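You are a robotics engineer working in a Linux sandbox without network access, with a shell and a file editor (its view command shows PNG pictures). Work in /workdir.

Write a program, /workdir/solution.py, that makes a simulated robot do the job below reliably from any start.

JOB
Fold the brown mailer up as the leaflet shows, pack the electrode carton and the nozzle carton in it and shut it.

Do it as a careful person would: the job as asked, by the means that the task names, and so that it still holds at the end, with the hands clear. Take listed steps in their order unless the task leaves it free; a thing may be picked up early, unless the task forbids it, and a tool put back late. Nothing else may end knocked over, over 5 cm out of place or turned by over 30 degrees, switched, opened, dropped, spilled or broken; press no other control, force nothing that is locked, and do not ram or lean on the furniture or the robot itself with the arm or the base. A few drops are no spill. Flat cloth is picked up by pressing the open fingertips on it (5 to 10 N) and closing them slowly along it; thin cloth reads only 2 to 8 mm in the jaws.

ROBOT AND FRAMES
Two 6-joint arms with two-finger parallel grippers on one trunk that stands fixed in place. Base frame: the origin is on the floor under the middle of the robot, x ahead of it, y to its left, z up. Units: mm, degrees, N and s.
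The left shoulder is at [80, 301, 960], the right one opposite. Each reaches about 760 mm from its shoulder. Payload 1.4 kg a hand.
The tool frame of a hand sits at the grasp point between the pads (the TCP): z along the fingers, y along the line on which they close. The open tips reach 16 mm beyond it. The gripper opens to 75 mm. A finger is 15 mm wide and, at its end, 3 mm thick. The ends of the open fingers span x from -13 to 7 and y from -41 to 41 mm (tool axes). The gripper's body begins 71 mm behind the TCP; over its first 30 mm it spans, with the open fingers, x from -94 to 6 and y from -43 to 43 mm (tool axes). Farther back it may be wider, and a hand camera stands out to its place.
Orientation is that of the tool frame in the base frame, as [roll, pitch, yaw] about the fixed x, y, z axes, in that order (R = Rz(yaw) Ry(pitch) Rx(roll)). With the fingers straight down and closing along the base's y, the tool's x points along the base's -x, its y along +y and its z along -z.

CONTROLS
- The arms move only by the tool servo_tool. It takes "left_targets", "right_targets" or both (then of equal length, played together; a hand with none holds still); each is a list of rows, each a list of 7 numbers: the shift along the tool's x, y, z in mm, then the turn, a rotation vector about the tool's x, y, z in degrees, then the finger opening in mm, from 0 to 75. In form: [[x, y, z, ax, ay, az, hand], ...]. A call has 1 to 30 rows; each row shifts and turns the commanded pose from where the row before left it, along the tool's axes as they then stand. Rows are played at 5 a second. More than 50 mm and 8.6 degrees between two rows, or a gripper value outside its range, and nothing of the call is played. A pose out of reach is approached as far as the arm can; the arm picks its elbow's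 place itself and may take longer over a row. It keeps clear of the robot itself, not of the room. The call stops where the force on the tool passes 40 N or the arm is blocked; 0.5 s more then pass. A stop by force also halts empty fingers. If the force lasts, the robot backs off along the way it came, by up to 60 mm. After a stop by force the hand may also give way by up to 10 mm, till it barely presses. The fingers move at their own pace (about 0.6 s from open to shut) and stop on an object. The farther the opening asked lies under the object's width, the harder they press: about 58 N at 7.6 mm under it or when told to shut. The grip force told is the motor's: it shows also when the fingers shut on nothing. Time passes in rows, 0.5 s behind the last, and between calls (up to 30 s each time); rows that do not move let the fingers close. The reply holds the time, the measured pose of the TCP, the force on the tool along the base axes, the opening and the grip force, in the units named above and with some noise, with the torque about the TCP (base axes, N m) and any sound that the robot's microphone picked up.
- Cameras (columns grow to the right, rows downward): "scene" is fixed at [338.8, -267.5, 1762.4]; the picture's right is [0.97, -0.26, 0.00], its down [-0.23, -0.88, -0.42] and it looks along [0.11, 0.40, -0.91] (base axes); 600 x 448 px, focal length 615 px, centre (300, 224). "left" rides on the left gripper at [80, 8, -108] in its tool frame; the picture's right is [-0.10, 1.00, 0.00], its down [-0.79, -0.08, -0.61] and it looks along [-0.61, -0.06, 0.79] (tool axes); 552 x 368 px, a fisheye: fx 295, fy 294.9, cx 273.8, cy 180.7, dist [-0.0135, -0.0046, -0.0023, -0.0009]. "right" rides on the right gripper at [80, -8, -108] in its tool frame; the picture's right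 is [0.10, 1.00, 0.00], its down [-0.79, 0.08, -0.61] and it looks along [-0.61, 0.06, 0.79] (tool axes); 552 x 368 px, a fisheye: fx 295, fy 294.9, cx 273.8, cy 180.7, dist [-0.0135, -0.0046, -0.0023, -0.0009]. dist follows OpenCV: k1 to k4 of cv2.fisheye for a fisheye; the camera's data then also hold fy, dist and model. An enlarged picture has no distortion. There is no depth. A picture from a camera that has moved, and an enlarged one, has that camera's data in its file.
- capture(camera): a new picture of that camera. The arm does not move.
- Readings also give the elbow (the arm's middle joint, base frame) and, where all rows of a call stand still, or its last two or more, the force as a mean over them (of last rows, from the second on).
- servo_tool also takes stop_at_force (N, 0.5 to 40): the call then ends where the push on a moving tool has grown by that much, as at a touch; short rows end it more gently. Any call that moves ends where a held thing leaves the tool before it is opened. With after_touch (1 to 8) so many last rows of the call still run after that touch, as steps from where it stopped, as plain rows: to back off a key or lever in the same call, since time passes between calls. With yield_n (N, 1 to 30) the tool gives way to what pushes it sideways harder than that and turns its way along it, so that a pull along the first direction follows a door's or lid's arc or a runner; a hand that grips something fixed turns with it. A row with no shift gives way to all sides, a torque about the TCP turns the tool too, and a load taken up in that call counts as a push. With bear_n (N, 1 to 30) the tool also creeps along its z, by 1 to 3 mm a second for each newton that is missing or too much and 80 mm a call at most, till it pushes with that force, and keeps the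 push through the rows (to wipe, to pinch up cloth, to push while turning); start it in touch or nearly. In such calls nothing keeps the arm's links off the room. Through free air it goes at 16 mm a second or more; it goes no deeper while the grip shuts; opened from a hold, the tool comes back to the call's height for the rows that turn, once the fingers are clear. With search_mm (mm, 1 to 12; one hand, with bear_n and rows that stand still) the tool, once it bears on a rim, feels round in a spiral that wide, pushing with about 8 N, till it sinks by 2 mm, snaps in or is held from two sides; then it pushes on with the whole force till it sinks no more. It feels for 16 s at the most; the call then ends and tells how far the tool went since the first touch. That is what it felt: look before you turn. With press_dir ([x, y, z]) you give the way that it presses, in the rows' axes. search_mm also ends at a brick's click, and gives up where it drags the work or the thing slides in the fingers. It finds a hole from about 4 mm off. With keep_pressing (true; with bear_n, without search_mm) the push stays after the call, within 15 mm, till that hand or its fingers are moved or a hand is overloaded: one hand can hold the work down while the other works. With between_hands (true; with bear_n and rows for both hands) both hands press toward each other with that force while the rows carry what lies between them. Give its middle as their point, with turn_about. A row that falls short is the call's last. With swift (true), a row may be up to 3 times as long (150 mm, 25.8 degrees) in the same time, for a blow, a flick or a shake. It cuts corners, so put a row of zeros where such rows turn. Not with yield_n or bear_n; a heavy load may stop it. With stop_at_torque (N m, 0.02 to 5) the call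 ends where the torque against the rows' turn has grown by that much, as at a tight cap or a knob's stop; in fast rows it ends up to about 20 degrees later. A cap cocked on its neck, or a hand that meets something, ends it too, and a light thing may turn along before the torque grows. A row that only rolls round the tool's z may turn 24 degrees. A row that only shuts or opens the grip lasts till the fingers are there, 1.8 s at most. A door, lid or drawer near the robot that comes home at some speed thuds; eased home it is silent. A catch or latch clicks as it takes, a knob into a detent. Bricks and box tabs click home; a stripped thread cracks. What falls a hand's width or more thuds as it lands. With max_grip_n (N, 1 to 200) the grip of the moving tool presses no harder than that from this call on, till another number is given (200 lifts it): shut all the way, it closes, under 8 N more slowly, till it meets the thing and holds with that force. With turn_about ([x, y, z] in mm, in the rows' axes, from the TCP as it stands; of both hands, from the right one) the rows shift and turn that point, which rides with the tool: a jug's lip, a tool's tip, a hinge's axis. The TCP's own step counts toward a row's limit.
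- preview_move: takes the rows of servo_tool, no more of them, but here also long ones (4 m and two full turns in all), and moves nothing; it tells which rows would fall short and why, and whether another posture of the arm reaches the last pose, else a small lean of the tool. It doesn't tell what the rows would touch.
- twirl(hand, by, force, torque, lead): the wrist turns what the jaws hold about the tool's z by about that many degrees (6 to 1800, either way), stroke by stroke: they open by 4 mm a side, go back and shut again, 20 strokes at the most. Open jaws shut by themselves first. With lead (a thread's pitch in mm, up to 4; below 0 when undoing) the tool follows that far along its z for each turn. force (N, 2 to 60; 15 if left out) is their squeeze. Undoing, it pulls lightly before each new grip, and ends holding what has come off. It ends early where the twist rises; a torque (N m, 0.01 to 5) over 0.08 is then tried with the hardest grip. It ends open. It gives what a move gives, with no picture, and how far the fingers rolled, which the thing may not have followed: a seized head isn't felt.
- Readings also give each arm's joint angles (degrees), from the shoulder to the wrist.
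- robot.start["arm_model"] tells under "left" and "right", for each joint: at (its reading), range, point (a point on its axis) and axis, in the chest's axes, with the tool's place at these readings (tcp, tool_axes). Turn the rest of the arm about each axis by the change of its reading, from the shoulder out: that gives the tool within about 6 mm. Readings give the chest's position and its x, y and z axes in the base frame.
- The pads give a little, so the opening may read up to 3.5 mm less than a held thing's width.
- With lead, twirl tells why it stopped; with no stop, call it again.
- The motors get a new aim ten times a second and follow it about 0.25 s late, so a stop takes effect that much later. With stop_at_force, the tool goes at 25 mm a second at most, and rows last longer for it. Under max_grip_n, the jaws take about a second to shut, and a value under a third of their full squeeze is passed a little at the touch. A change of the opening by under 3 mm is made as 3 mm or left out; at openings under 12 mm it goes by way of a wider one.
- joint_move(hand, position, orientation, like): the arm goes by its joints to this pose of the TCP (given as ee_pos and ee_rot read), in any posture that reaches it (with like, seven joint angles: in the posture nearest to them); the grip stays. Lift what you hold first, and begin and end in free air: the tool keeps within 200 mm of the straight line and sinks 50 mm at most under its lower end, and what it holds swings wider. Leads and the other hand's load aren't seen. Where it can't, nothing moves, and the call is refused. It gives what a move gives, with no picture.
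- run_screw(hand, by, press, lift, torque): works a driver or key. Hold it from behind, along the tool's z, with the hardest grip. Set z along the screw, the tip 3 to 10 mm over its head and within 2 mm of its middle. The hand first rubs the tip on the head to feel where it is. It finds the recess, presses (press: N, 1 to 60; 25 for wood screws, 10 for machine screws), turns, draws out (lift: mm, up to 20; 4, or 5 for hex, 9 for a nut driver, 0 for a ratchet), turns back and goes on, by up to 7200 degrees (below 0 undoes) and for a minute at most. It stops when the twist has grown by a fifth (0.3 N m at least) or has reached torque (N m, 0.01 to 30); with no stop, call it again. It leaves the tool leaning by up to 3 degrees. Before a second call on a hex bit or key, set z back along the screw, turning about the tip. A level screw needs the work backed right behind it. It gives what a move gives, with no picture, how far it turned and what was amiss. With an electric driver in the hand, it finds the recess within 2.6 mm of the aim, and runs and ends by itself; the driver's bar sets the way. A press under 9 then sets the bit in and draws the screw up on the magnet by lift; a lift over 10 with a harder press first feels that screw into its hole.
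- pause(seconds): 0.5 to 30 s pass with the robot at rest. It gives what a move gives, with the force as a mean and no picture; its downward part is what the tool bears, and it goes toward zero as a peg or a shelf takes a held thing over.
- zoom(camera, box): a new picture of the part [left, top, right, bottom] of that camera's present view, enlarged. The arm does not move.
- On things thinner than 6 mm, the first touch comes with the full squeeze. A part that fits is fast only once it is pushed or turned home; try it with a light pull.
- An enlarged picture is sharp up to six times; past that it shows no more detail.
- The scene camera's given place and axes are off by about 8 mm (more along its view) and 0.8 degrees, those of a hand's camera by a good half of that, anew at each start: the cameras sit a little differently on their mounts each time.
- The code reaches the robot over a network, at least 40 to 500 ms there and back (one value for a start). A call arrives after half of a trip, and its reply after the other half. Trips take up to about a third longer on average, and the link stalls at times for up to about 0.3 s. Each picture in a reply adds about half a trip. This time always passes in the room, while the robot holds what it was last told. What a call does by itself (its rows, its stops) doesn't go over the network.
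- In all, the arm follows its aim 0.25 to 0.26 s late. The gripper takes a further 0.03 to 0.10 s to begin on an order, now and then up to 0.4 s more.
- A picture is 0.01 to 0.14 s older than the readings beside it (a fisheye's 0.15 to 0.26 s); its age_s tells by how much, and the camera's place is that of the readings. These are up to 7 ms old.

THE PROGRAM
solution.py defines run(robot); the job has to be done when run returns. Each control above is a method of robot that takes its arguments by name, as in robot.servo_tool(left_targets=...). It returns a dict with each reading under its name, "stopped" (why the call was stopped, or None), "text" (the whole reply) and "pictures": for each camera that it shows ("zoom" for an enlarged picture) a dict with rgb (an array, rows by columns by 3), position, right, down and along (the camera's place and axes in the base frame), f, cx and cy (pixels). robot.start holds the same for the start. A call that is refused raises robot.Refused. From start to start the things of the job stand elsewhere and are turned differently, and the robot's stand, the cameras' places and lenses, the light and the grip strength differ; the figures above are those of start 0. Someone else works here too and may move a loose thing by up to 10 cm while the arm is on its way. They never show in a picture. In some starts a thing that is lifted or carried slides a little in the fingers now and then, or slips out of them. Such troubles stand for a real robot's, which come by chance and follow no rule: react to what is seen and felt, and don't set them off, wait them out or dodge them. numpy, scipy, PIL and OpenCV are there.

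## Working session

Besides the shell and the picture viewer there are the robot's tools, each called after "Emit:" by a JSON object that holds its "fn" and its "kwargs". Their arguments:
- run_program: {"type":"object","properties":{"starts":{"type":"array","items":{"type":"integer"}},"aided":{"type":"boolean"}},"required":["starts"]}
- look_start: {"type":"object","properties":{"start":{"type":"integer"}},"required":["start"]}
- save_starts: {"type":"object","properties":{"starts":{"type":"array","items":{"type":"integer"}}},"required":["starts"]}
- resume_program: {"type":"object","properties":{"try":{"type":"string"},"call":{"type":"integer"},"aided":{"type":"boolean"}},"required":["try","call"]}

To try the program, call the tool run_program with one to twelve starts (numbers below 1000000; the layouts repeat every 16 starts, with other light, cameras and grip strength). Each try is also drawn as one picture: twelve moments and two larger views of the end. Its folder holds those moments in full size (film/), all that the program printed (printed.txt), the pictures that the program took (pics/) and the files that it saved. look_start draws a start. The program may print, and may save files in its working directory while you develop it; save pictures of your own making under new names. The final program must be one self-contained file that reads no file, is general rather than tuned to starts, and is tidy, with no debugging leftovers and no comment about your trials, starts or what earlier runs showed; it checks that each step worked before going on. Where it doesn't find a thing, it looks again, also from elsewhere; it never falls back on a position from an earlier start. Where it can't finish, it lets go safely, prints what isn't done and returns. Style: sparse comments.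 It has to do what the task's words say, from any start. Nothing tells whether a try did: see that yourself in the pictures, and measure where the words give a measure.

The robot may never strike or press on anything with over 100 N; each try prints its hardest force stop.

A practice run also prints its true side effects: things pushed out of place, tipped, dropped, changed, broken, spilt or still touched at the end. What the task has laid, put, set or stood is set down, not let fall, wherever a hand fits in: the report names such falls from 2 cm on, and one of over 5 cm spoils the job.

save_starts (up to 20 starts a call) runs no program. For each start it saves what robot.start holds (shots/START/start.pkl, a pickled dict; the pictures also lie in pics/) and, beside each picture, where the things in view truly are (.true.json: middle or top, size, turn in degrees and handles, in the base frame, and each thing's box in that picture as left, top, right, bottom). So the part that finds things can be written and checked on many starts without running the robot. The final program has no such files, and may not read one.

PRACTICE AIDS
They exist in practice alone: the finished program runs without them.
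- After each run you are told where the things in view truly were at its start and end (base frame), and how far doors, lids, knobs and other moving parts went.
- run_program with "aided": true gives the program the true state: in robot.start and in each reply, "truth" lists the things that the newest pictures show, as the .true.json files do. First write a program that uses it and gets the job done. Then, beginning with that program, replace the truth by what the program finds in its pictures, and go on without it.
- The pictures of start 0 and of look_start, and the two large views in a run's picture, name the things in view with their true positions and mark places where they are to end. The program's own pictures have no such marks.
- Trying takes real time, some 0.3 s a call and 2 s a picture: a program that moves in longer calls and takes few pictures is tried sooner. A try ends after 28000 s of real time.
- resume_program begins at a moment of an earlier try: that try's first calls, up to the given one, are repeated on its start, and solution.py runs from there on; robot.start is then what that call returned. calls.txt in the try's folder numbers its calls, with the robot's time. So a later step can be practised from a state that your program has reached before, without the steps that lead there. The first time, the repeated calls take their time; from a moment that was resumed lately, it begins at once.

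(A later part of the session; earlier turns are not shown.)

```bash
cd /workdir && ls && wc -l src/*.py dev/*.py solution.py && cat solution.py && cat src/kin.py src/cam.py
```

```text
dev
geo.py
mont.py
old
pics
rect.py
runs
shots
solution.py
src
start0
v
   49 src/cam.py
  145 src/fold.py
  135 src/kin.py
  185 src/rig.py
  152 src/shapes.py
   32 dev/blank.py
   20 dev/calib0.py
   38 dev/dry.py
   34 dev/feas.py
   50 dev/lab.py
   54 dev/t_cal.py
   29 dev/t_cal2.py
    6 solution.py
  929 total
import sys; sys.path.insert(0,'/workdir/dev')
from lab import *
def run(robot):
    J=begin(robot); rig=J.rig; L,R=HANDS
    J.slide(planar(365,60,0)); J.sync(); J.show('A',R); J.slide(planar(365,-40,0)); rig.park(L); J.sync(); J.show('A',R); J.save('poseA')
    J.walls(); J.sync(); J.save('walls')
import numpy as np
from scipy.spatial.transform import Rotation as Ro

HANDS = ('left', 'right')
SIDE = {'left': 1.0, 'right': -1.0}
TABLE = 740.0
Q_LO = np.array([-148, -88, 2, -88, 2, -118.0])
Q_HI = np.array([173, 118, 175, 88, 178, 118.0])
Q_REF = np.array([0, 0, 90, 90, 90, 0.0])
UP = np.array([0, 0, 1.0])


def log(*words):
    print(*words)


def unit(v):
    v = np.asarray(v, float)
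    return v / np.linalg.norm(v)


def rot(axis, deg):
    x, y, z = axis
    k = np.array([[0, -z, y], [z, 0, -x], [-y, x, 0.0]])
    a = np.radians(deg)
    return np.eye(3) + np.sin(a) * k + (1 - np.cos(a)) * (k @ k)


def frame(r=None, p=(0, 0, 0)):
    t = np.eye(4)
    if r is not None:
        t[:3, :3] = r
    t[:3, 3] = p
    return t


def inv(t):
    return frame(t[:3, :3].T, -t[:3, :3].T @ t[:3, 3])


def apply(t, p):
    return np.asarray(p, float) @ t[:3, :3].T + t[:3, 3]


def about(point, axis, deg):
    r = rot(axis, deg)
    return frame(r, np.asarray(point, float) - r @ point)


def twist(v):
    return frame(Ro.from_rotvec(v[3:6], degrees=True).as_matrix(), v[:3])


def untwist(t):
    return np.r_[t[:3, 3], Ro.from_matrix(t[:3, :3]).as_rotvec(degrees=True)]


def planar(x, y, yaw, z=TABLE):
    return frame(rot(UP, yaw), (x, y, z))


def yaw_of(t):
    return np.degrees(np.arctan2(t[1, 0], t[0, 0]))


def wrap(a, period=360.0):
    return (a + period / 2) % period - period / 2


def joint_axes(hand):
    s = SIDE[hand]
    points = np.array([[60, 0, 919], [80, 0, 960], [80, 0, 1224], [325, 0, 1284],
                       [364.5, 0, 1210], [325, 0, 1174.7]]) + [0, 300 * s, 0]
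    axes = np.array([[0, 0, -s], [0, 1, 0], [0, 1, 0], [0, 1, 0], [s, 0, 0], [0, 0, s]])
    return points, axes, frame(np.diag([-1, 1, -1.0]), (281, 300 * s, 1043.7))


def fk(hand, q, full=False):
    points, axes, tool = joint_axes(hand)
    t, ps, axs = np.eye(4), [], []
    for p, a, d in zip(points, axes, q - Q_REF):
        ps.append(apply(t, p))
        axs.append(t[:3, :3] @ a)
        t = t @ about(p, a, d)
    return (t @ tool, np.array(ps), np.array(axs)) if full else t @ tool


def ik(hand, t):
    """Elbow-up joint angles for a tool pose, and the margin (degrees) to the nearest limit."""
    s = SIDE[hand]
    r = t[:3, :3]
    wrist = apply(t, (-44, 0, -166.3)) - (60, 300 * s, 960)
    heading = np.degrees(np.arctan2(wrist[1], wrist[0]))
    m = rot(UP, -heading) @ r @ np.diag([-1, 1, -1.0])
    pitch, roll, spin = Ro.from_matrix(m).as_euler('YXZ', degrees=True)
    u = np.hypot(wrist[0], wrist[1]) - 20 + 74 * np.sin(np.radians(pitch))
    v = wrist[2] + 74 * np.cos(np.radians(pitch))
    d, fore = np.hypot(u, v), np.hypot(245, 60)
    c = (d * d - 264 ** 2 - fore ** 2) / (2 * 264 * fore)
    bend = np.arccos(np.clip(c, -1, 1))
    q2 = np.degrees(np.arctan2(u, v) - np.arctan2(fore * np.sin(bend), 264 + fore * np.cos(bend)))
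    q3 = np.degrees(bend) + 13.76
    q = np.array([-s * heading, q2, q3, 180 + pitch - q2 - q3, 90 + s * roll, s * spin])
    return q, joint_margin(q) - max(0.0, d - 264 - fore)


def joint_margin(q):
    return min((q - Q_LO).min(), (Q_HI - q).min(), q[2] - 30)


def joints(reply, hand):
    return np.array(reply[hand + '_joint angles'], float)[[0, 1, 3, 4, 5, 6]]


def read_pose(reply, hand):
    return frame(Ro.from_euler('xyz', reply[hand + '_ee_rot'], degrees=True).as_matrix(),
                 reply[hand + '_ee_pos'])


def between(a, b, f):
    turn = Ro.from_matrix(a[:3, :3].T @ b[:3, :3]).as_rotvec()
    return frame(a[:3, :3] @ Ro.from_rotvec(turn * f).as_matrix(), a[:3, 3] + f * (b[:3, 3] - a[:3, 3]))


def aim(along, back):
    """Tool axes with the fingers along one direction and the camera side toward another."""
    z = unit(along)
    x = unit(np.asarray(back, float) - z * (z @ back))
    return np.column_stack([x, np.cross(z, x), z])


def jacobian(hand, q, point):
    """Metres of a point's motion, and turn, for each radian of each joint."""
    _, p, a = fk(hand, q, True)
    return np.vstack([np.cross(a, (point - p) / 1000).T, a.T])
import numpy as np, cv2
from kin import *


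class View:
    """A picture with its camera; pose has the columns right, down, along."""

    def __init__(self, pic, pose=None):
        self.rgb = pic['rgb']
        self.f, self.fy = pic['f'], pic.get('fy', pic['f'])
        self.c = np.array([pic['cx'], pic['cy']])
        self.dist = np.array(pic['dist']) if pic.get('model') == 'fisheye' else None
        axes = np.column_stack([pic['right'], pic['down'], pic['along']])
        self.given = frame(Ro.from_matrix(axes).as_matrix(), pic['position'])
        self.pose = self.given.copy() if pose is None else pose

    def project(self, points, pose=None):
        pose = self.pose if pose is None else pose
        d = (points - pose[:3, 3]) @ pose[:3, :3]
        if self.dist is None:
            xy = d[..., :2] / np.maximum(d[..., 2:], 1.0)
        else:
            r = np.maximum(np.hypot(d[..., 0], d[..., 1]), 1e-9)
            a = np.minimum(np.arctan2(r, d[..., 2]), 1.35)
            k, a2 = self.dist, a * a
            xy = d[..., :2] * (a * (1 + a2 * (k[0] + a2 * (k[1] + a2 * (k[2] + a2 * k[3])))) / r)[..., None]
        return xy * (self.f, self.fy) + self.c - 0.5

    def rays(self, pixels):
        xy = (np.asarray(pixels, float) + 0.5 - self.c) / (self.f, self.fy)
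        if self.dist is None:
            d = np.concatenate([xy, np.ones(xy.shape[:-1] + (1,))], -1)
        else:
            r = np.maximum(np.linalg.norm(xy, axis=-1, keepdims=True), 1e-9)
            a, k = r, self.dist
            for _ in range(6):
                a2 = a * a
                a = r / (1 + a2 * (k[0] + a2 * (k[1] + a2 * (k[2] + a2 * k[3]))))
            d = np.concatenate([xy / r * np.sin(a), np.cos(a)], -1)
        return d @ self.pose[:3, :3].T

    def on_level(self, pixels, z):
        d = self.rays(pixels)
        return self.pose[:3, 3] + d * ((z - self.pose[2, 3]) / d[..., 2:])


def sample(image, uv, border=0):
    uv = np.asarray(uv, np.float32)
    return cv2.remap(image, uv[..., 0], uv[..., 1], cv2.INTER_LINEAR, borderValue=(border,) * 4)
```

```bash
cd /workdir && cat src/shapes.py src/rig.py
```

```text
from kin import *
import cv2
from scipy.spatial import ConvexHull

# The blank's frame: origin under the middle of its floor, x along the long side, y toward the lid.
CARD = 3.0
EAR = [(85, 55.2), (129, 55.2), (132.7, 59), (132.7, 93), (108, 107.4), (85, 109.3)]
WING = [(76.8, 113.5), (86, 115), (95, 119), (104, 125.5), (113, 135.5), (121, 146), (127.7, 156.5),
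        (127.7, 187), (76.8, 204.7)]
INNER = [(154, -49), (211.7, -46), (211.7, -10), (214.7, -8), (214.7, 8), (211.7, 10), (211.7, 46), (154, 49)]
END = {1: 'right', -1: 'left'}


def mirrored(half):
    return half + [(-x, y) for x, y in half[::-1]]


def make_panels():
    """name: (parent, a point of its crease, the crease's axis, outline in the flat blank), parents first."""
    panels = {
        'floor': (None, None, None, mirrored([(88.3, -51.5), (88.3, 51.5)])),
        'front': ('floor', (0, -51.5), (-1, 0),
                  mirrored([(3, -100.7), (8.5, -104.5), (11, -111), (85, -111), (85, -51.5)])),
        'back': ('floor', (0, 51.5), (1, 0), mirrored([(85, 51.5), (85, 109.8)])),
        'lid': ('back', (0, 109.8), (1, 0), mirrored([(76.8, 109.8), (76.8, 210)])),
        'tuck': ('lid', (0, 210), (1, 0),
                 mirrored([(73, 210), (73, 241), (71.4, 249), (66.8, 256), (60, 260.6), (52, 262.2)])),
    }
    for s, end in END.items():
        for name, parent, x, outline in (
                ('front ear', 'front', 85, [(x, -y) for x, y in EAR[::-1]]),
                ('back ear', 'back', 85, EAR),
                ('wing', 'lid', 76.8, WING),
                ('outer', 'floor', 88.3, [(88.3, -53.3), (147.3, -53.3), (147.3, 53.3), (88.3, 53.3)]),
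                ('top', end + ' outer', 147.3, [(147.3, -49.3), (154, -49), (154, 49), (147.3, 49.3)]),
                ('inner', end + ' top', 154, INNER)):
            panels[f'{end} {name}'] = (parent, (s * x, 0), (0, -s), [(s * a, b) for a, b in outline][::s])
    return {k: (p, c, a, np.array(o, float)) for k, (p, c, a, o) in panels.items()}


PANELS = make_panels()


def panel_frames(pose, folds):
    """Where each panel's flat-blank coordinates lie once the creases are folded by these angles."""
    out = {}
    for name, (parent, crease, axis, _) in PANELS.items():
        out[name] = pose if parent is None else out[parent] @ about((*crease, CARD / 2), (*axis, 0), folds.get(name, 0))
    return out


def level(points, z):
    return np.column_stack([points, np.full(len(points), float(z))])


def fill(outline, step):
    """Points on and inside a polygon."""
    rim = [a + (b - a) * f for a, b in zip(outline, np.roll(outline, -1, 0))
           for f in np.arange(0, 1, 1 / np.ceil(np.linalg.norm(b - a) / step))]
    lo, hi = outline.min(0), outline.max(0)
    grid = np.mgrid[lo[0]:hi[0]:step, lo[1]:hi[1]:step].reshape(2, -1).T
    contour = outline.astype(np.float32)
    return np.array(rim + [p for p in grid if cv2.pointPolygonTest(contour, tuple(p), True) > step / 3])


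PANEL_POINTS = {name: level(fill(p[3], 7.0), CARD / 2) for name, p in PANELS.items()}


def mailer_points(pose, folds):
    return np.concatenate([apply(t, PANEL_POINTS[name]) for name, t in panel_frames(pose, folds).items()])


def block(x0, x1, y0, y1, z0, z1):
    return np.array([(x, y, z) for x in (x0, x1) for y in (y0, y1) for z in (z0, z1)], float)


def faces(corners):
    return np.unique(ConvexHull(corners).equations.round(5), axis=0)


def shell(x0, x1, y0, y1, z0, z1, step):
    """Points on the faces of a block."""
    axes = [np.linspace(a, b, int((b - a) / step) + 2) for a, b in ((x0, x1), (y0, y1), (z0, z1))]
    p = np.stack(np.meshgrid(*axes), -1).reshape(-1, 3)
    return p[((p == (x0, y0, z0)) | (p == (x1, y1, z1))).any(1)]


TIP = 16.0
FINGER_RINGS = [block(x, 6.5, 0, thick, z, z) for z, x, thick in
                ((TIP, -5.5, 3), (-7, -28, 6), (-29, -53, 14), (-54, -94, 24), (-71, -94, 24))]
FINGER = [np.concatenate(pair) for pair in zip(FINGER_RINGS, FINGER_RINGS[1:])]
BODY = {hand: [block(-94, 6, -43, 43, -95, -71), block(-94, -74, -15, 15, -125, -95),
               block(-20, 80, 8 * s - 5, 8 * s + 5, -127, -117), block(70, 101, 8 * s - 15, 8 * s + 15, -137, -100)]
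        for hand, s in SIDE.items()}
FINGER_FACES = [faces(part) for part in FINGER]
BODY_FACES = {hand: [faces(part) for part in parts] for hand, parts in BODY.items()}
SHELF = shell(60, 160, -410, 410, 830, 893, 20)


def links(hand, q):
    """The tool's pose and the arm behind the gripper as capsules (end, end, radius)."""
    tool, p, a = fk(hand, q, True)
    wrist = apply(tool, (-44, 0, -166.3))
    ahead = a[4] * SIDE[hand]
    knee = p[2] + 50 * unit(np.cross(p[3] - p[2], a[2]))
    return tool, [(apply(tool, (-44, 0, -115)), wrist, 31), (wrist, wrist + 70 * ahead, 34),
                  (p[3] - 15 * a[3], p[3] + 15 * a[3], 38), (p[3], wrist + 55 * ahead, 25), (knee, p[3], 38),
                  (p[2] - 20 * a[2], p[2] + 20 * a[2], 52)]


def finger_gap(tool, grip, points):
    local = (points - tool[:3, 3]) @ tool[:3, :3]
    local[:, 1] = abs(local[:, 1]) - grip / 2
    return np.min([(local @ f[:, :3].T + f[:, 3]).max(1) for f in FINGER_FACES], 0)


def arm_gap(hand, q, grip, points):
    """The least distance between an arm and some points, below zero where they lie inside it."""
    tool, capsules = links(hand, q)
    gap = np.inf
    for a, b, radius in capsules:
        along = np.clip((points - a) @ (b - a) / ((b - a) @ (b - a)), 0, 1)
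        gap = min(gap, np.linalg.norm(points - a - along[:, None] * (b - a), axis=1).min() - radius)
    local = (points - tool[:3, 3]) @ tool[:3, :3]
    near = (abs(local - (0, 0, -60)) < (150, 110, 130)).all(1)
    if near.any():
        gap = min(gap, finger_gap(tool, grip, points[near]).min(),
                  *((local[near] @ f[:, :3].T + f[:, 3]).max(1).min() for f in BODY_FACES[hand]))
    return min(gap, 50.0)


def hand_corners(hand, grip):
    finger = np.concatenate(FINGER_RINGS)[::2] + (0, grip / 2, 0)
    return np.concatenate([finger, finger * (1, -1, 1)] + BODY[hand])


def height_over_table(hand, q, grip):
    tool, capsules = links(hand, q)
    return min(apply(tool, hand_corners(hand, grip))[:, 2].min(), *(min(a[2], b[2]) - r for a, b, r in capsules)) - TABLE


BALL = np.array([unit(v) for v in np.mgrid[-1:2, -1:2, -1:2].reshape(3, -1).T if v.any()])


def arm_points(hand, q, grip):
    """Points that outline an arm."""
    tool, capsules = links(hand, q)
    corners = hand_corners(hand, grip)
    halfway = [(corners[:-k] + corners[k:]) / 2 for k in (1, 2, 4)]
    balls = [a + (b - a) * f + r * BALL for a, b, r in capsules
             for f in np.linspace(0, 1, int(np.linalg.norm(b - a) / 35) + 2)]
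    return np.concatenate([apply(tool, np.concatenate([corners] + halfway))] + balls)
from shapes import *

STIFFNESS = np.array([240, 240, 240, 22, 20, 15.0])
SWEEP = np.array([7, 7, 6, 4, 3.5, 1.8])
OTHER = {'left': 'right', 'right': 'left'}
FINGERS_DOWN = np.diag([-1, 1, -1.0])
PARK = {hand: frame(FINGERS_DOWN, (270, 440 * s, 970)) for hand, s in SIDE.items()}


class Trouble(Exception):
    pass


class Way:
    """A pose of the tool, its opening, and the force that it is to exert at a point."""

    def __init__(self, pose, grip, force=None, at=None):
        self.pose, self.grip, self.force = pose, float(np.clip(grip, 0, 75)), force
        self.at = pose[:3, 3] if at is None else at


class Arm:
    """Maps between an arm's readings and where it truly is."""

    def __init__(self, hand, start):
        self.hand = hand
        self.offsets, self.base, self.mount = np.zeros(6), np.eye(4), np.eye(4)
        self.command, self.grip = read_pose(start, hand), float(start[hand + '_grip_width'])

    def true(self, reading):
        return self.base @ fk(self.hand, ik(self.hand, reading)[0] + self.offsets)

    def joints_for(self, way):
        q = ik(self.hand, inv(self.base) @ way.pose)[0]
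        if way.force is not None:
            q = q + np.degrees(jacobian(self.hand, q, way.at)[:3].T @ way.force / STIFFNESS)
        return q - self.offsets

    def margin(self, way):
        return min(ik(self.hand, inv(self.base) @ way.pose)[1] + 2, joint_margin(self.joints_for(way)))


class Rig:
    def __init__(self, robot):
        self.robot, self.last = robot, robot.start
        self.arms = {hand: Arm(hand, robot.start) for hand in HANDS}
        self.things = np.zeros((0, 3))
        self.sounds = []
        self.random = np.random.default_rng(0)

    def pose(self, hand):
        return self.arms[hand].true(read_pose(self.last, hand))

    def width(self, hand):
        return self.last[hand + '_grip_width']

    def squeeze(self, hand):
        return self.last[hand + '_grasp_force']

    def force(self, hand):
        return np.array(self.last.get(hand + '_mean force', self.last[hand + '_ft_force']), float)

    def resync(self, hand):
        """The command is the measured pose plus the joints' deflection under the measured load."""
        reading = read_pose(self.last, hand)
        q = ik(hand, reading)[0]
        load = np.r_[self.last[hand + '_ft_force'], self.last[hand + '_wrist_torque']]
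        self.arms[hand].command = fk(hand, q - np.degrees(jacobian(hand, q, reading[:3, 3]).T @ load / STIFFNESS))

    def play(self, tracks, **options):
        """tracks: for each hand one (commanded pose, opening) a row. Tells whether all were played."""
        for first in range(0, len(next(iter(tracks.values()))), 30):
            rows = {}
            for hand, track in tracks.items():
                arm, rows[hand + '_targets'] = self.arms[hand], []
                for pose, grip in track[first:first + 30]:
                    rows[hand + '_targets'].append([*untwist(inv(arm.command) @ pose).round(4).tolist(), grip])
                    arm.command, arm.grip = pose, grip
            self.last = self.robot.servo_tool(**rows, **options)
            self.sounds += [key + str(value) for key, value in self.last.items() if 'click' in key + str(value)[:200]]
            if self.last['stopped'] or 'out of reach' in self.last['text']:
                log('INTERRUPTED', self.last['stopped'], [k for k in self.last if 'reach' in k])
                for hand in tracks:
                    self.resync(hand)
                return False
        return True

    def together(self, ways, step=12.0, turn=6.0, hold=0, **options):
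        """Straight moves through the ways given for one hand or, in step, for both."""
        tracks = {hand: [(self.arms[hand].command, 0)] for hand in ways}
        for stage in zip(*ways.values()):
            goals = {}
            for hand, way in zip(ways, stage):
                if self.arms[hand].margin(way) < 0.5:
                    raise Trouble(f'the {hand} hand cannot reach {way.pose[:3, 3].round()}')
                goals[hand] = (tracks[hand][-1][0], fk(hand, self.arms[hand].joints_for(way)), way.grip)
            moves = np.array([untwist(inv(a) @ b) for a, b, _ in goals.values()]).reshape(-1, 2, 3)
            n = int((np.linalg.norm(moves, axis=2) / (step, turn)).max()) + 1
            for hand, (a, b, grip) in goals.items():
                tracks[hand] += [(between(a, b, (i + 1) / n), grip) for i in range(n)]
        return self.play({hand: track[1:] + track[-1:] * hold for hand, track in tracks.items()}, **options)

    def move(self, hand, ways, **options):
        return self.together({hand: ways}, **options)

    def ease(self, ways):
        """How far a pose of both hands is from the joints' limits, the shelf and the other arm."""
        q = {hand: ik(hand, way.pose)[0] for hand, way in ways.items()}
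        apart = arm_gap('left', q['left'], 75, arm_points('right', q['right'], 75))
        return min(apart, *(min(self.arms[hand].margin(way) * 2, arm_gap(hand, q[hand], 75, SHELF)) for hand, way in ways.items()))

    def obstacles(self, hand):
        other = OTHER[hand]
        q = ik(other, self.pose(other))[0]
        return np.concatenate([self.things, SHELF, arm_points(other, q, self.width(other))])

    def clearance(self, hand, q, grip, points):
        return min(arm_gap(hand, q, grip, points), height_over_table(hand, q, grip))

    def route(self, hand, start, goal, grip, room=16.0):
        """Joint angles to pass on a free way, or None. Near its ends the way may be as tight as they are."""
        points = self.obstacles(hand)
        probes = hand_corners(hand, grip)[::5]
        ends = [(apply(fk(hand, q), probes), self.clearance(hand, q, grip, points) - 2) for q in (start, goal)]

        def clear(q):
            at = apply(fk(hand, q), probes)
            need = min(room, *(gap + 0.12 * np.linalg.norm(at - end, axis=1).max() for end, gap in ends))
            return self.clearance(hand, q, grip, points) >= need

        def free(a, b):
            n = int(abs(b - a) @ SWEEP / 20) + 2
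            return all(clear(a + (b - a) * f) for f in sorted(np.arange(1, n + 1) / n, key=lambda f: (f * 2.618) % 1))

        def nearest(tree, q):
            return min(tree, key=lambda path: abs(path[-1] - q) @ SWEEP)

        trees = [[[start]], [[goal]]]
        path = [start, goal] if free(start, goal) else None
        for attempt in range(0 if path else 700):
            grown, other = trees[attempt % 2], trees[1 - attempt % 2]
            branch = grown[-self.random.integers(1, min(len(grown), 12) + 1)] if attempt % 3 else grown[0]
            pose = fk(hand, branch[-1])
            shift = self.random.normal(25 * UP - 25 * pose[:3, 2], 35) * self.random.uniform(0.4, 1.8)
            aimed = between(pose, fk(hand, other[0][0]), self.random.uniform(0, 0.5) ** 2)
            q, margin = ik(hand, frame(None, shift) @ aimed @ twist(np.r_[0, 0, 0, self.random.normal(0, 7, 3)]))
            if margin > 3 and free(branch[-1], q):
                grown.append(branch + [q])
                link = nearest(other, q)
                if free(q, link[-1]):
                    path = (grown[-1] + link[::-1])[::1 - 2 * (attempt % 2)]
                    break
        if path is None:
            return None
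        stations = [0]
        while stations[-1] < len(path) - 1:
            i = stations[-1]
            stations.append(next(k for k in range(len(path) - 1, i, -1) if k == i + 1 or free(path[i], path[k])))
        return [path[i] for i in stations[1:]]

    def travel(self, hand, pose, grip=None, hold=0):
        arm = self.arms[hand]
        way = Way(pose, arm.grip if grip is None else grip)
        if arm.margin(way) < 0.5:
            raise Trouble(f'the {hand} hand cannot reach {pose[:3, 3].round()}')
        start, goal = ik(hand, self.pose(hand))[0], ik(hand, pose)[0]
        stations = self.route(hand, start, goal, max(way.grip, min(arm.grip, self.width(hand))))
        if stations is None:
            raise Trouble(f'the {hand} hand has no free way to {pose[:3, 3].round()}')
        q, track = ik(hand, arm.command)[0], []
        for station in stations:
            target = arm.joints_for(Way(fk(hand, station), 0))
            for n in range(1, 80):
                poses = [fk(hand, q + (target - q) * i / n) for i in range(n + 1)]
                steps = np.array([untwist(inv(a) @ b) for a, b in zip(poses, poses[1:])])
                if (np.linalg.norm(steps.reshape(-1, 2, 3), axis=2) < (42, 8.3)).all():
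                    break
            track += [(p, way.grip) for p in poses[1:]]
            q = target
        if not self.play({hand: track + track[-1:] * hold}):
            raise Trouble(f'the {hand} hand was stopped on its way')

    def park(self, hand):
        if np.linalg.norm(self.pose(hand)[:3, 3] - PARK[hand][:3, 3]) > 20:
            self.travel(hand, PARK[hand])
```

```bash
cd /workdir && cat src/fold.py dev/lab.py dev/dry.py dev/feas.py
```

```text
from rig import *

X, Y = np.array([1.0, 0, 0]), np.array([0, 1.0, 0])
TIPS = (0.5, 0, TIP)


def sin(deg):
    return np.sin(np.radians(deg))


def cos(deg):
    return np.cos(np.radians(deg))


def slanted(toward, lean, camera, tilt=0.0):
    """Tool axes: fingers down, the hand tilted toward its camera's side, then leant toward another."""
    upright = aim(-cos(tilt) * UP - sin(tilt) * unit(camera), unit(camera))
    return rot(unit(np.cross(UP, toward)), lean) @ upright


class Folder:
    def __init__(self, rig):
        self.rig, self.pose, self.folds = rig, None, {}

    def way(self, axes, point, grip, offset=TIPS, force=None):
        """The point `offset` of the tool at a point in the mailer's frame, exerting a force there."""
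        pose = self.pose @ frame(axes, np.asarray(point, float) - axes @ offset)
        return Way(pose, grip, None if force is None else self.pose[:3, :3] @ force, apply(self.pose, point))

    def where(self, hand, offset=TIPS):
        return apply(inv(self.pose) @ self.rig.pose(hand), offset)

    def refresh(self):
        self.rig.things = mailer_points(self.pose, self.folds)

    def approach(self, hand, way, back=(0, 0, 25), hold=0):
        self.refresh()
        self.rig.travel(hand, frame(None, self.pose[:3, :3] @ back) @ way.pose, way.grip, hold=hold)

    def behind(self, name, folds, spot, axes, gap=0.0, push=0.0, grip=0.0):
        """The shut fingertips against a panel's outer face, at a spot in the flat blank's coordinates."""
        panel = panel_frames(np.eye(4), {**self.folds, **folds})[name]
        normal = panel[:3, 2]
        reach = (block(-4.5, 5.5, -3, 3, -1, 0) @ axes.T @ normal).max()
        return self.way(axes, apply(panel, (*spot, 0)) - (reach + gap) * normal, grip, force=push * normal)

    def hold_down(self, hand, spot, axes, press=22, grip=0):
        point = np.array([*spot, CARD + 3 * abs(axes[2, 1])])
        self.approach(hand, self.way(axes, point, grip))
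        self.rig.move(hand, [self.way(axes, point + 4 * UP, grip), self.way(axes, point, grip, force=-press * UP)], step=10, hold=1)
        self.show('hold', hand)

    def let_go(self, hand, shift=(0, 0, 30)):
        pose, grip = self.rig.pose(hand), self.rig.arms[hand].grip
        self.rig.move(hand, [Way(frame(None, s) @ pose, grip) for s in (6 * UP, self.pose[:3, :3] @ shift)], step=20)

    def slide(self, goal):
        """Both hands bear on opposite corners of the flat blank and draw it over the table."""
        rig = self.rig
        path = [between(self.pose, goal, f) for f in np.linspace(0, 1, 9)]

        def ways(spot, poses, height=0.0, press=0.0):
            found = {}
            for hand, s in SIDE.items():
                axes = slanted(s * Y, 18, -X, 12)
                points = [apply(pose, (*s * spot, CARD + 2 + height)) for pose in poses]
                found[hand] = [Way(frame(axes, p - axes @ TIPS), 0, -press * UP, p) for p in points]
            return found

        def ease(spot):
            return min(rig.ease(dict(zip(HANDS, pair))) for pair in zip(*ways(spot, path[::4]).values()))

        spot = max((np.array(p) * (a, b) for p in ((75, 100), (115, 80), (138, 42)) for a in (1, -1) for b in (1, -1)), key=ease)
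        print('spot', spot, ease(spot))
        self.refresh()
        for hand, (way,) in ways(spot, path[:1], 25).items():
            rig.travel(hand, way.pose, 0)
        rig.together(ways(spot, path[:1], 0, 10), step=9, hold=1); self.show('down', 'left'); self.show('down', 'right')
        rig.together(ways(spot, path, 0, 10), step=10, hold=1)
        self.pose = goal; self.show('slid', 'left'); self.show('slid', 'right')
        rig.together(ways(spot, path[-1:], 4), step=2)
        rig.together(ways(spot, path[-1:], 40), step=20); self.show('up', 'left')

    def pry(self, hand, hinge, out, camera, length, roll):
        """One fingertip bears down beside the crease, the other grips the flap's edge, and the hand rolls."""
        rig, hinge = self.rig, np.array([*hinge, 0.0])
        inner = -np.sign(slanted(out, 0, camera)[:, 1] @ out)

        def on_pivot(angle, grip, width, press):
            return self.way(slanted(-out, angle, camera, 12), pivot, grip, (4, inner * width / 2, TIP), -press * UP)

        def astride(z, grip, press=0):
            middle = hinge + out * (length + min(6, (75 - length - 3) / 2) - 37.5) + z * UP
            return self.way(slanted(out, 2.6, camera, 12), middle, grip, (4, 0, TIP), -press * UP)

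        self.approach(hand, astride(0, 75))
        rig.move(hand, [astride(5, 75), astride(1.5, 75, 15)], step=10, hold=2); self.show('down', hand)
        rig.move(hand, [astride(1.5, length - 2, 15)], hold=3, max_grip_n=11); self.show('close', hand)
        width = rig.width(hand)
        pivot = self.where(hand, (4, inner * width / 2, TIP))
        rig.move(hand, [on_pivot(roll, width - 6, width - 1, 15)], turn=4, hold=4); self.show('roll', hand)
        rig.move(hand, [on_pivot(roll, min(75, width + 14), min(75, width + 14), 13)], hold=2); self.show('free', hand)
        rig.move(hand, [Way(rig.pose(hand) @ frame(None, (0, 0, -8)), 75), Way(frame(None, 50 * UP) @ rig.pose(hand), 75)], step=20, max_grip_n=200)
        self.show('away', hand)

    def push_wall(self, hand, name, out, camera, top, lead):
        """Shut fingertips lift a wall from behind, bend it well past upright and keep it there until it sets."""
        rig = self.rig

        def at(angle, gap=0.0, load=1.0):
            axes = slanted(out, np.interp(angle, (25, 40, 90, 140), lead), camera)
            push = load * 0.25 * np.radians(0.46 * angle + 3) / 0.047
            return self.behind(name, {name: angle}, (18, out[1] * 98.5), axes, gap, push)

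        rig.move(hand, [at(a) for a in range(32, top, 8)] + [at(top)], step=9, hold=2); self.show('top', hand)
        rig.last = rig.robot.pause(seconds=8); self.show('held', hand)
        rig.move(hand, [at(a, load=max(0, a - 80) / (top - 80)) for a in range(top, 70, -10)] + [at(70, 6, 0)], step=12); self.show('off', hand)
        self.folds[name] = 82
        self.let_go(hand, 25 * out + 15 * UP)

    def walls(self):
        rig, (left, right) = self.rig, HANDS
        self.pry(right, (-30, -51.5), -Y, -X, 59.5, 42)
        self.folds['front'] = 20
        self.hold_down(right, (18, -38), slanted(-Y, 47, -X))
        self.pry(left, (0, 210), Y, -X, 52.2, 40)
        self.folds['tuck'] = 20

        def under(y, z, lean):
            return self.way(slanted(Y, lean, -X), (18, 51.5 + y, z), 0)

        self.approach(left, under(224, 6, 52), back=(0, 5, 12))
        rig.move(left, [under(224, 6, 52), under(194, 7, 52)], step=9, hold=1); self.show('in', left)
        rig.move(left, [under(190, 35, 62), under(174, 75, 72), under(143, 110, 74)], step=12, hold=1); self.show('lift', left)
        rig.move(left, [under(128, 88, 74), under(88, 52, 73)], step=12, hold=1); self.show('half', left)
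        rig.move(left, [under(48, 19, 70)], step=9, hold=1); self.show('deep', left)
        self.push_wall(left, 'back', Y, -X, 138, (70, 70, 55, 40))
        self.let_go(right, (0, -25, 50))
        self.sync()
        self.hold_down(left, (18, 10), slanted(-Y, 7, -X, 12))
        axes = slanted(-Y, 54, -X)
        self.approach(right, self.way(axes, (18, -122, 6), 0), back=(0, -5, 12))
        rig.move(right, [self.way(axes, (18, -122, 6), 0), self.way(axes, (18, -96, 8), 0)], step=9, hold=1); self.show('in', right)
        self.push_wall(right, 'front', -Y, -X, 135, (56, 58, 55, 52))
        self.let_go(left, (0, -5, 70))
import sys,pickle,os
sys.path.insert(0,'/workdir/src')
from fold import *
np.set_printoptions(precision=1,suppress=True,linewidth=170)
def tname(n): return n[13:].replace(' wall top',' top').replace(' wall','').replace('lid wing','wing').replace('tuck flap','tuck').replace('lid tuck','tuck').replace('lid flap','tuck')
def angles(r): return {tname(t['name']):round(t['now'],1) for t in r.get('truth',[]) if 'now' in t}
def truepose(r):
    m=[t for t in r.get('truth',[]) if t['name']=='brown mailer']
    return m[0] if m else None
def ab(k): return k.replace('left ','L').replace('right ','R').replace('front ear','fe').replace('back ear','be')
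class Count:
    def __init__(s,robot,n=0): s.r=robot; s.n=n; s.start=robot.start; s.Refused=robot.Refused
    def __getattr__(s,k):
        f=getattr(s.r,k)
        def g(**a): r=f(**a); s.n+=1; return r
        return g
class Lab(Folder):
    seen={}
    def show(s,tag,h):
        r=s.rig.last; m=truepose(r); a=angles(r)
        ch={ab(k):v for k,v in a.items() if abs(v-s.seen.get(k,0))>.9}; s.seen.update({k:v for k,v in a.items() if ab(k) in ch})
        P='' if m is None else '%d,%d,%d/%d/%d'%(*m['centre'],m['yaw'],m['tilt'])
        extra=[f'{k}={v}' for k,v in r.items() if 'sound' in k or 'heard' in k or 'click' in k]
        print(s.rig.robot.n,tag,s.where(h).round().astype(int),(s.rig.force(h)@s.pose[:3,:3]).round().astype(int),'g%.1f/%d'%(s.rig.width(h),s.rig.squeeze(h)),P if P!=s.seen.get('P') else '',' '.join(f'{k}={v}' for k,v in ch.items()),*extra); s.seen['P']=P
    def zoom(s,w=150):
        from cam import View
        u,v=View(s.scene).project(apply(s.pose,(0,20,40))); s.rig.last['truth']=s.rig.robot.zoom(camera='scene',box=[int(u-w),int(v-w*.75),int(u+w),int(v+w*.75)]).get('truth',[])
    def cap(s,h): s.rig.last['truth']=s.rig.robot.capture(camera=h).get('truth',[])
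    def sync(s):
        s.zoom(); m=truepose(s.rig.last)
        if m:
            ax=[t['axis'] for t in s.rig.last['truth'] if t['name'].endswith('outer wall')]
            yaw=m['yaw']
            if ax: y2=yaw+wrap(np.degrees(np.arctan2(ax[0][1],ax[0][0]))-90-yaw,180); yaw=(yaw+2*y2)/3
            s.pose=planar(*m['centre'][:2],yaw)
        s.folds.update(angles(s.rig.last))
    def save(s,tag):
        pickle.dump(dict(arms=s.rig.arms,pose=s.pose,folds=s.folds,n=s.rig.robot.n,scene=s.scene,seen=s.seen,last={k:v for k,v in s.rig.last.items() if k!='pictures'}),open(tag+'.pkl','wb')); print('SAVED',tag,s.rig.robot.n)
def begin(robot,state=None,start=14):
    robot=Count(robot,1)
    if state: d=pickle.load(open(state,'rb')); robot.start=d['last']
    J=Lab(Rig(robot))
    if state:
        J.rig.arms=d['arms']; J.pose=d['pose']; J.folds=d['folds']; robot.n=d['n']; J.scene=d['scene']; J.seen=d['seen']
        if type(robot.r).__name__=='Fake': robot.r.place(J)
    else:
        cal=pickle.load(open(f'/workdir/dev/cal{start}.pkl','rb'))
        for h in HANDS: a=J.rig.arms[h]; a.offsets=cal[h]['dq']; a.base=frame(None,(0,0,3 if h=='right' else 1))@cal[h]['base']; a.mount=cal[h]['mount']
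        J.scene=pickle.load(open(f'/workdir/shots/{start}/start.pkl','rb'))['pictures']['scene']; J.pose=planar(374,60,-85.6)
    return J
import sys,pickle,importlib.util,os,time
sys.path.insert(0,'/workdir/src')
from rig import *
class Fake:
    class Refused(Exception): pass
    def __init__(s,start):
        s.start=pickle.load(open(f'/workdir/shots/{start}/start.pkl','rb')); s.start['truth']=[]
        s.g={h:75 for h in HANDS}; s.T={h:frame(FINGERS_DOWN,(260,480*SIDE[h],980)) for h in HANDS}; s.t=0; s.n=0; s.start.update({k:v for k,v in s.reply().items() if k!='pictures'})
    def place(s,J):
        for h in HANDS: s.T[h]=J.rig.arms[h].command; s.g[h]=J.rig.arms[h].grip
        J.rig.last=s.reply()
    def reply(s):
        r={'stopped':None,'text':'','t':s.t,'truth':[],'pictures':{}}; s.n+=1
        for h in HANDS:
            r[h+'_ee_pos']=s.T[h][:3,3]; r[h+'_ee_rot']=Ro.from_matrix(s.T[h][:3,:3]).as_euler('xyz',degrees=True)
            r[h+'_mean force']=r[h+'_ft_force']=r[h+'_wrist_torque']=[0,0,0]; r[h+'_grip_width']=s.g[h]+4*(20<s.g[h]<65); r[h+'_grasp_force']=0
        return r
    def servo_tool(s,left_targets=None,right_targets=None,**k):
        rows={'left':left_targets,'right':right_targets}; worst={}
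        for i in range(len(left_targets or right_targets)):
            s.t+=.2
            for h in HANDS:
                if rows[h]:
                    row=np.array(rows[h][i]); assert np.linalg.norm(row[:3])<=50 and np.linalg.norm(row[3:6])<=8.6
                    s.T[h]=s.T[h]@twist(row[:6]); s.g[h]=row[6]; q,m=ik(h,s.T[h]); o=OTHER[h]
                    for k,v,lim in (('limit',m,4),('other',arm_gap(h,q,s.g[h],arm_points(o,ik(o,s.T[o])[0],s.g[o])),20),('shelf',arm_gap(h,q,s.g[h],SHELF),20),('table',height_over_table(h,q,s.g[h]),-6)):
                        if v<lim: worst[k]=min(worst.get(k,99),round(v))
        s.t+=.7
        if worst: print('DRY:',worst)
        return s.reply()
    def pause(s,seconds): s.t+=seconds; return s.reply()
    def capture(s,camera): s.n+=1; return {'pictures':{camera:s.start['pictures'][camera]}}
    def zoom(s,camera,box): s.n+=1; return {'pictures':{'zoom':s.start['pictures'][camera]}}
_jf=Arm.joints_for
if __name__=='__main__':
    Arm.joints_for=lambda s,w:_jf(s,Way(w.pose,w.grip))
    spec=importlib.util.spec_from_file_location('sol','/workdir/solution.py'); m=importlib.util.module_from_spec(spec); spec.loader.exec_module(m)
    os.chdir('/tmp'); f=Fake(int(sys.argv[1])); t=time.time(); m.run(f); print('calls',f.n,'time',round(f.t),'cpu',round(time.time()-t))
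import sys; sys.path.insert(0,'/workdir/src')
from fold import *
np.set_printoptions(precision=0,suppress=True,linewidth=170)
def check(hand,M,T,grip,folds,skip=()):
    q,m=ik(hand,M@T)
    fr=panel_frames(M,folds)
    g={n:arm_gap(hand,q,grip,apply(t,PANEL_POINTS[n])) for n,t in fr.items() if n not in skip}
    n=min(g,key=g.get)
    return m,arm_gap(hand,q,grip,SHELF),height_over_table(hand,q,grip),g[n],n
def report(hand,M,items,skip=()):
    r=[check(hand,M,T,g,f,skip) for T,g,f in items]
    a=np.array([x[:4] for x in r]); i=a.argmin(0)
    return 'lim %d@%d shelf %d@%d table %d@%d mailer %d@%d %s'%(*[v for k in range(4) for v in (a[i[k],k],i[k])],r[i[3]][4])
def tip(axes,p,off=(0.5,0,TIP)): return frame(axes,np.asarray(p,float)-axes@off)
from scipy.optimize import minimize
FINE={name: level(fill(p[3], 3.0), CARD / 2) for name, p in PANELS.items()}
J=Folder(None); J.pose=np.eye(4)
def axes(az,lean,spin):
    T=np.array([cos(az),sin(az),0]); return slanted(T,lean,rot(UP,spin)@T)
rng=np.random.default_rng(0)
def best(name,folds,spot,M,hand='right',n=900):
    J.folds=folds
    fr=panel_frames(M,folds); pts=np.concatenate([apply(t,FINE[k]) for k,t in fr.items()])
    c=apply(fr[name],(*spot,0)); d=np.linalg.norm(pts-c,axis=1); far=pts[(d>22)&(d<200)]; N=(inv(M)@fr[name])[:3,2]
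    def score(v):
        A=axes(*v); T=J.behind(name,{},spot,A).pose; q,m=ik(hand,M@T)
        if m<0: return m-100,(m,)
        k=A[:,2]@N
        if k<.1: return k*50-60,(k,)
        a=(m,arm_gap(hand,q,0,SHELF),height_over_table(hand,q,0),arm_gap(hand,q,0,far)-1.5)
        return min(a[0]/2,a[1]/4,a[2]*1.5,a[3]*1.5),a
    V=rng.uniform((-180,0,-180),(180,85,180),(n,3)); V=sorted(V,key=lambda v:-score(v)[0])[:3]
    R=[minimize(lambda v:-score(v)[0],v,method='Nelder-Mead',options=dict(maxfev=120,initial_simplex=v+np.r_[[[0,0,0]],12*np.eye(3)])) for v in V]
    r=min(R,key=lambda r:r.fun); return r.x,np.array(score(r.x)[1])
```

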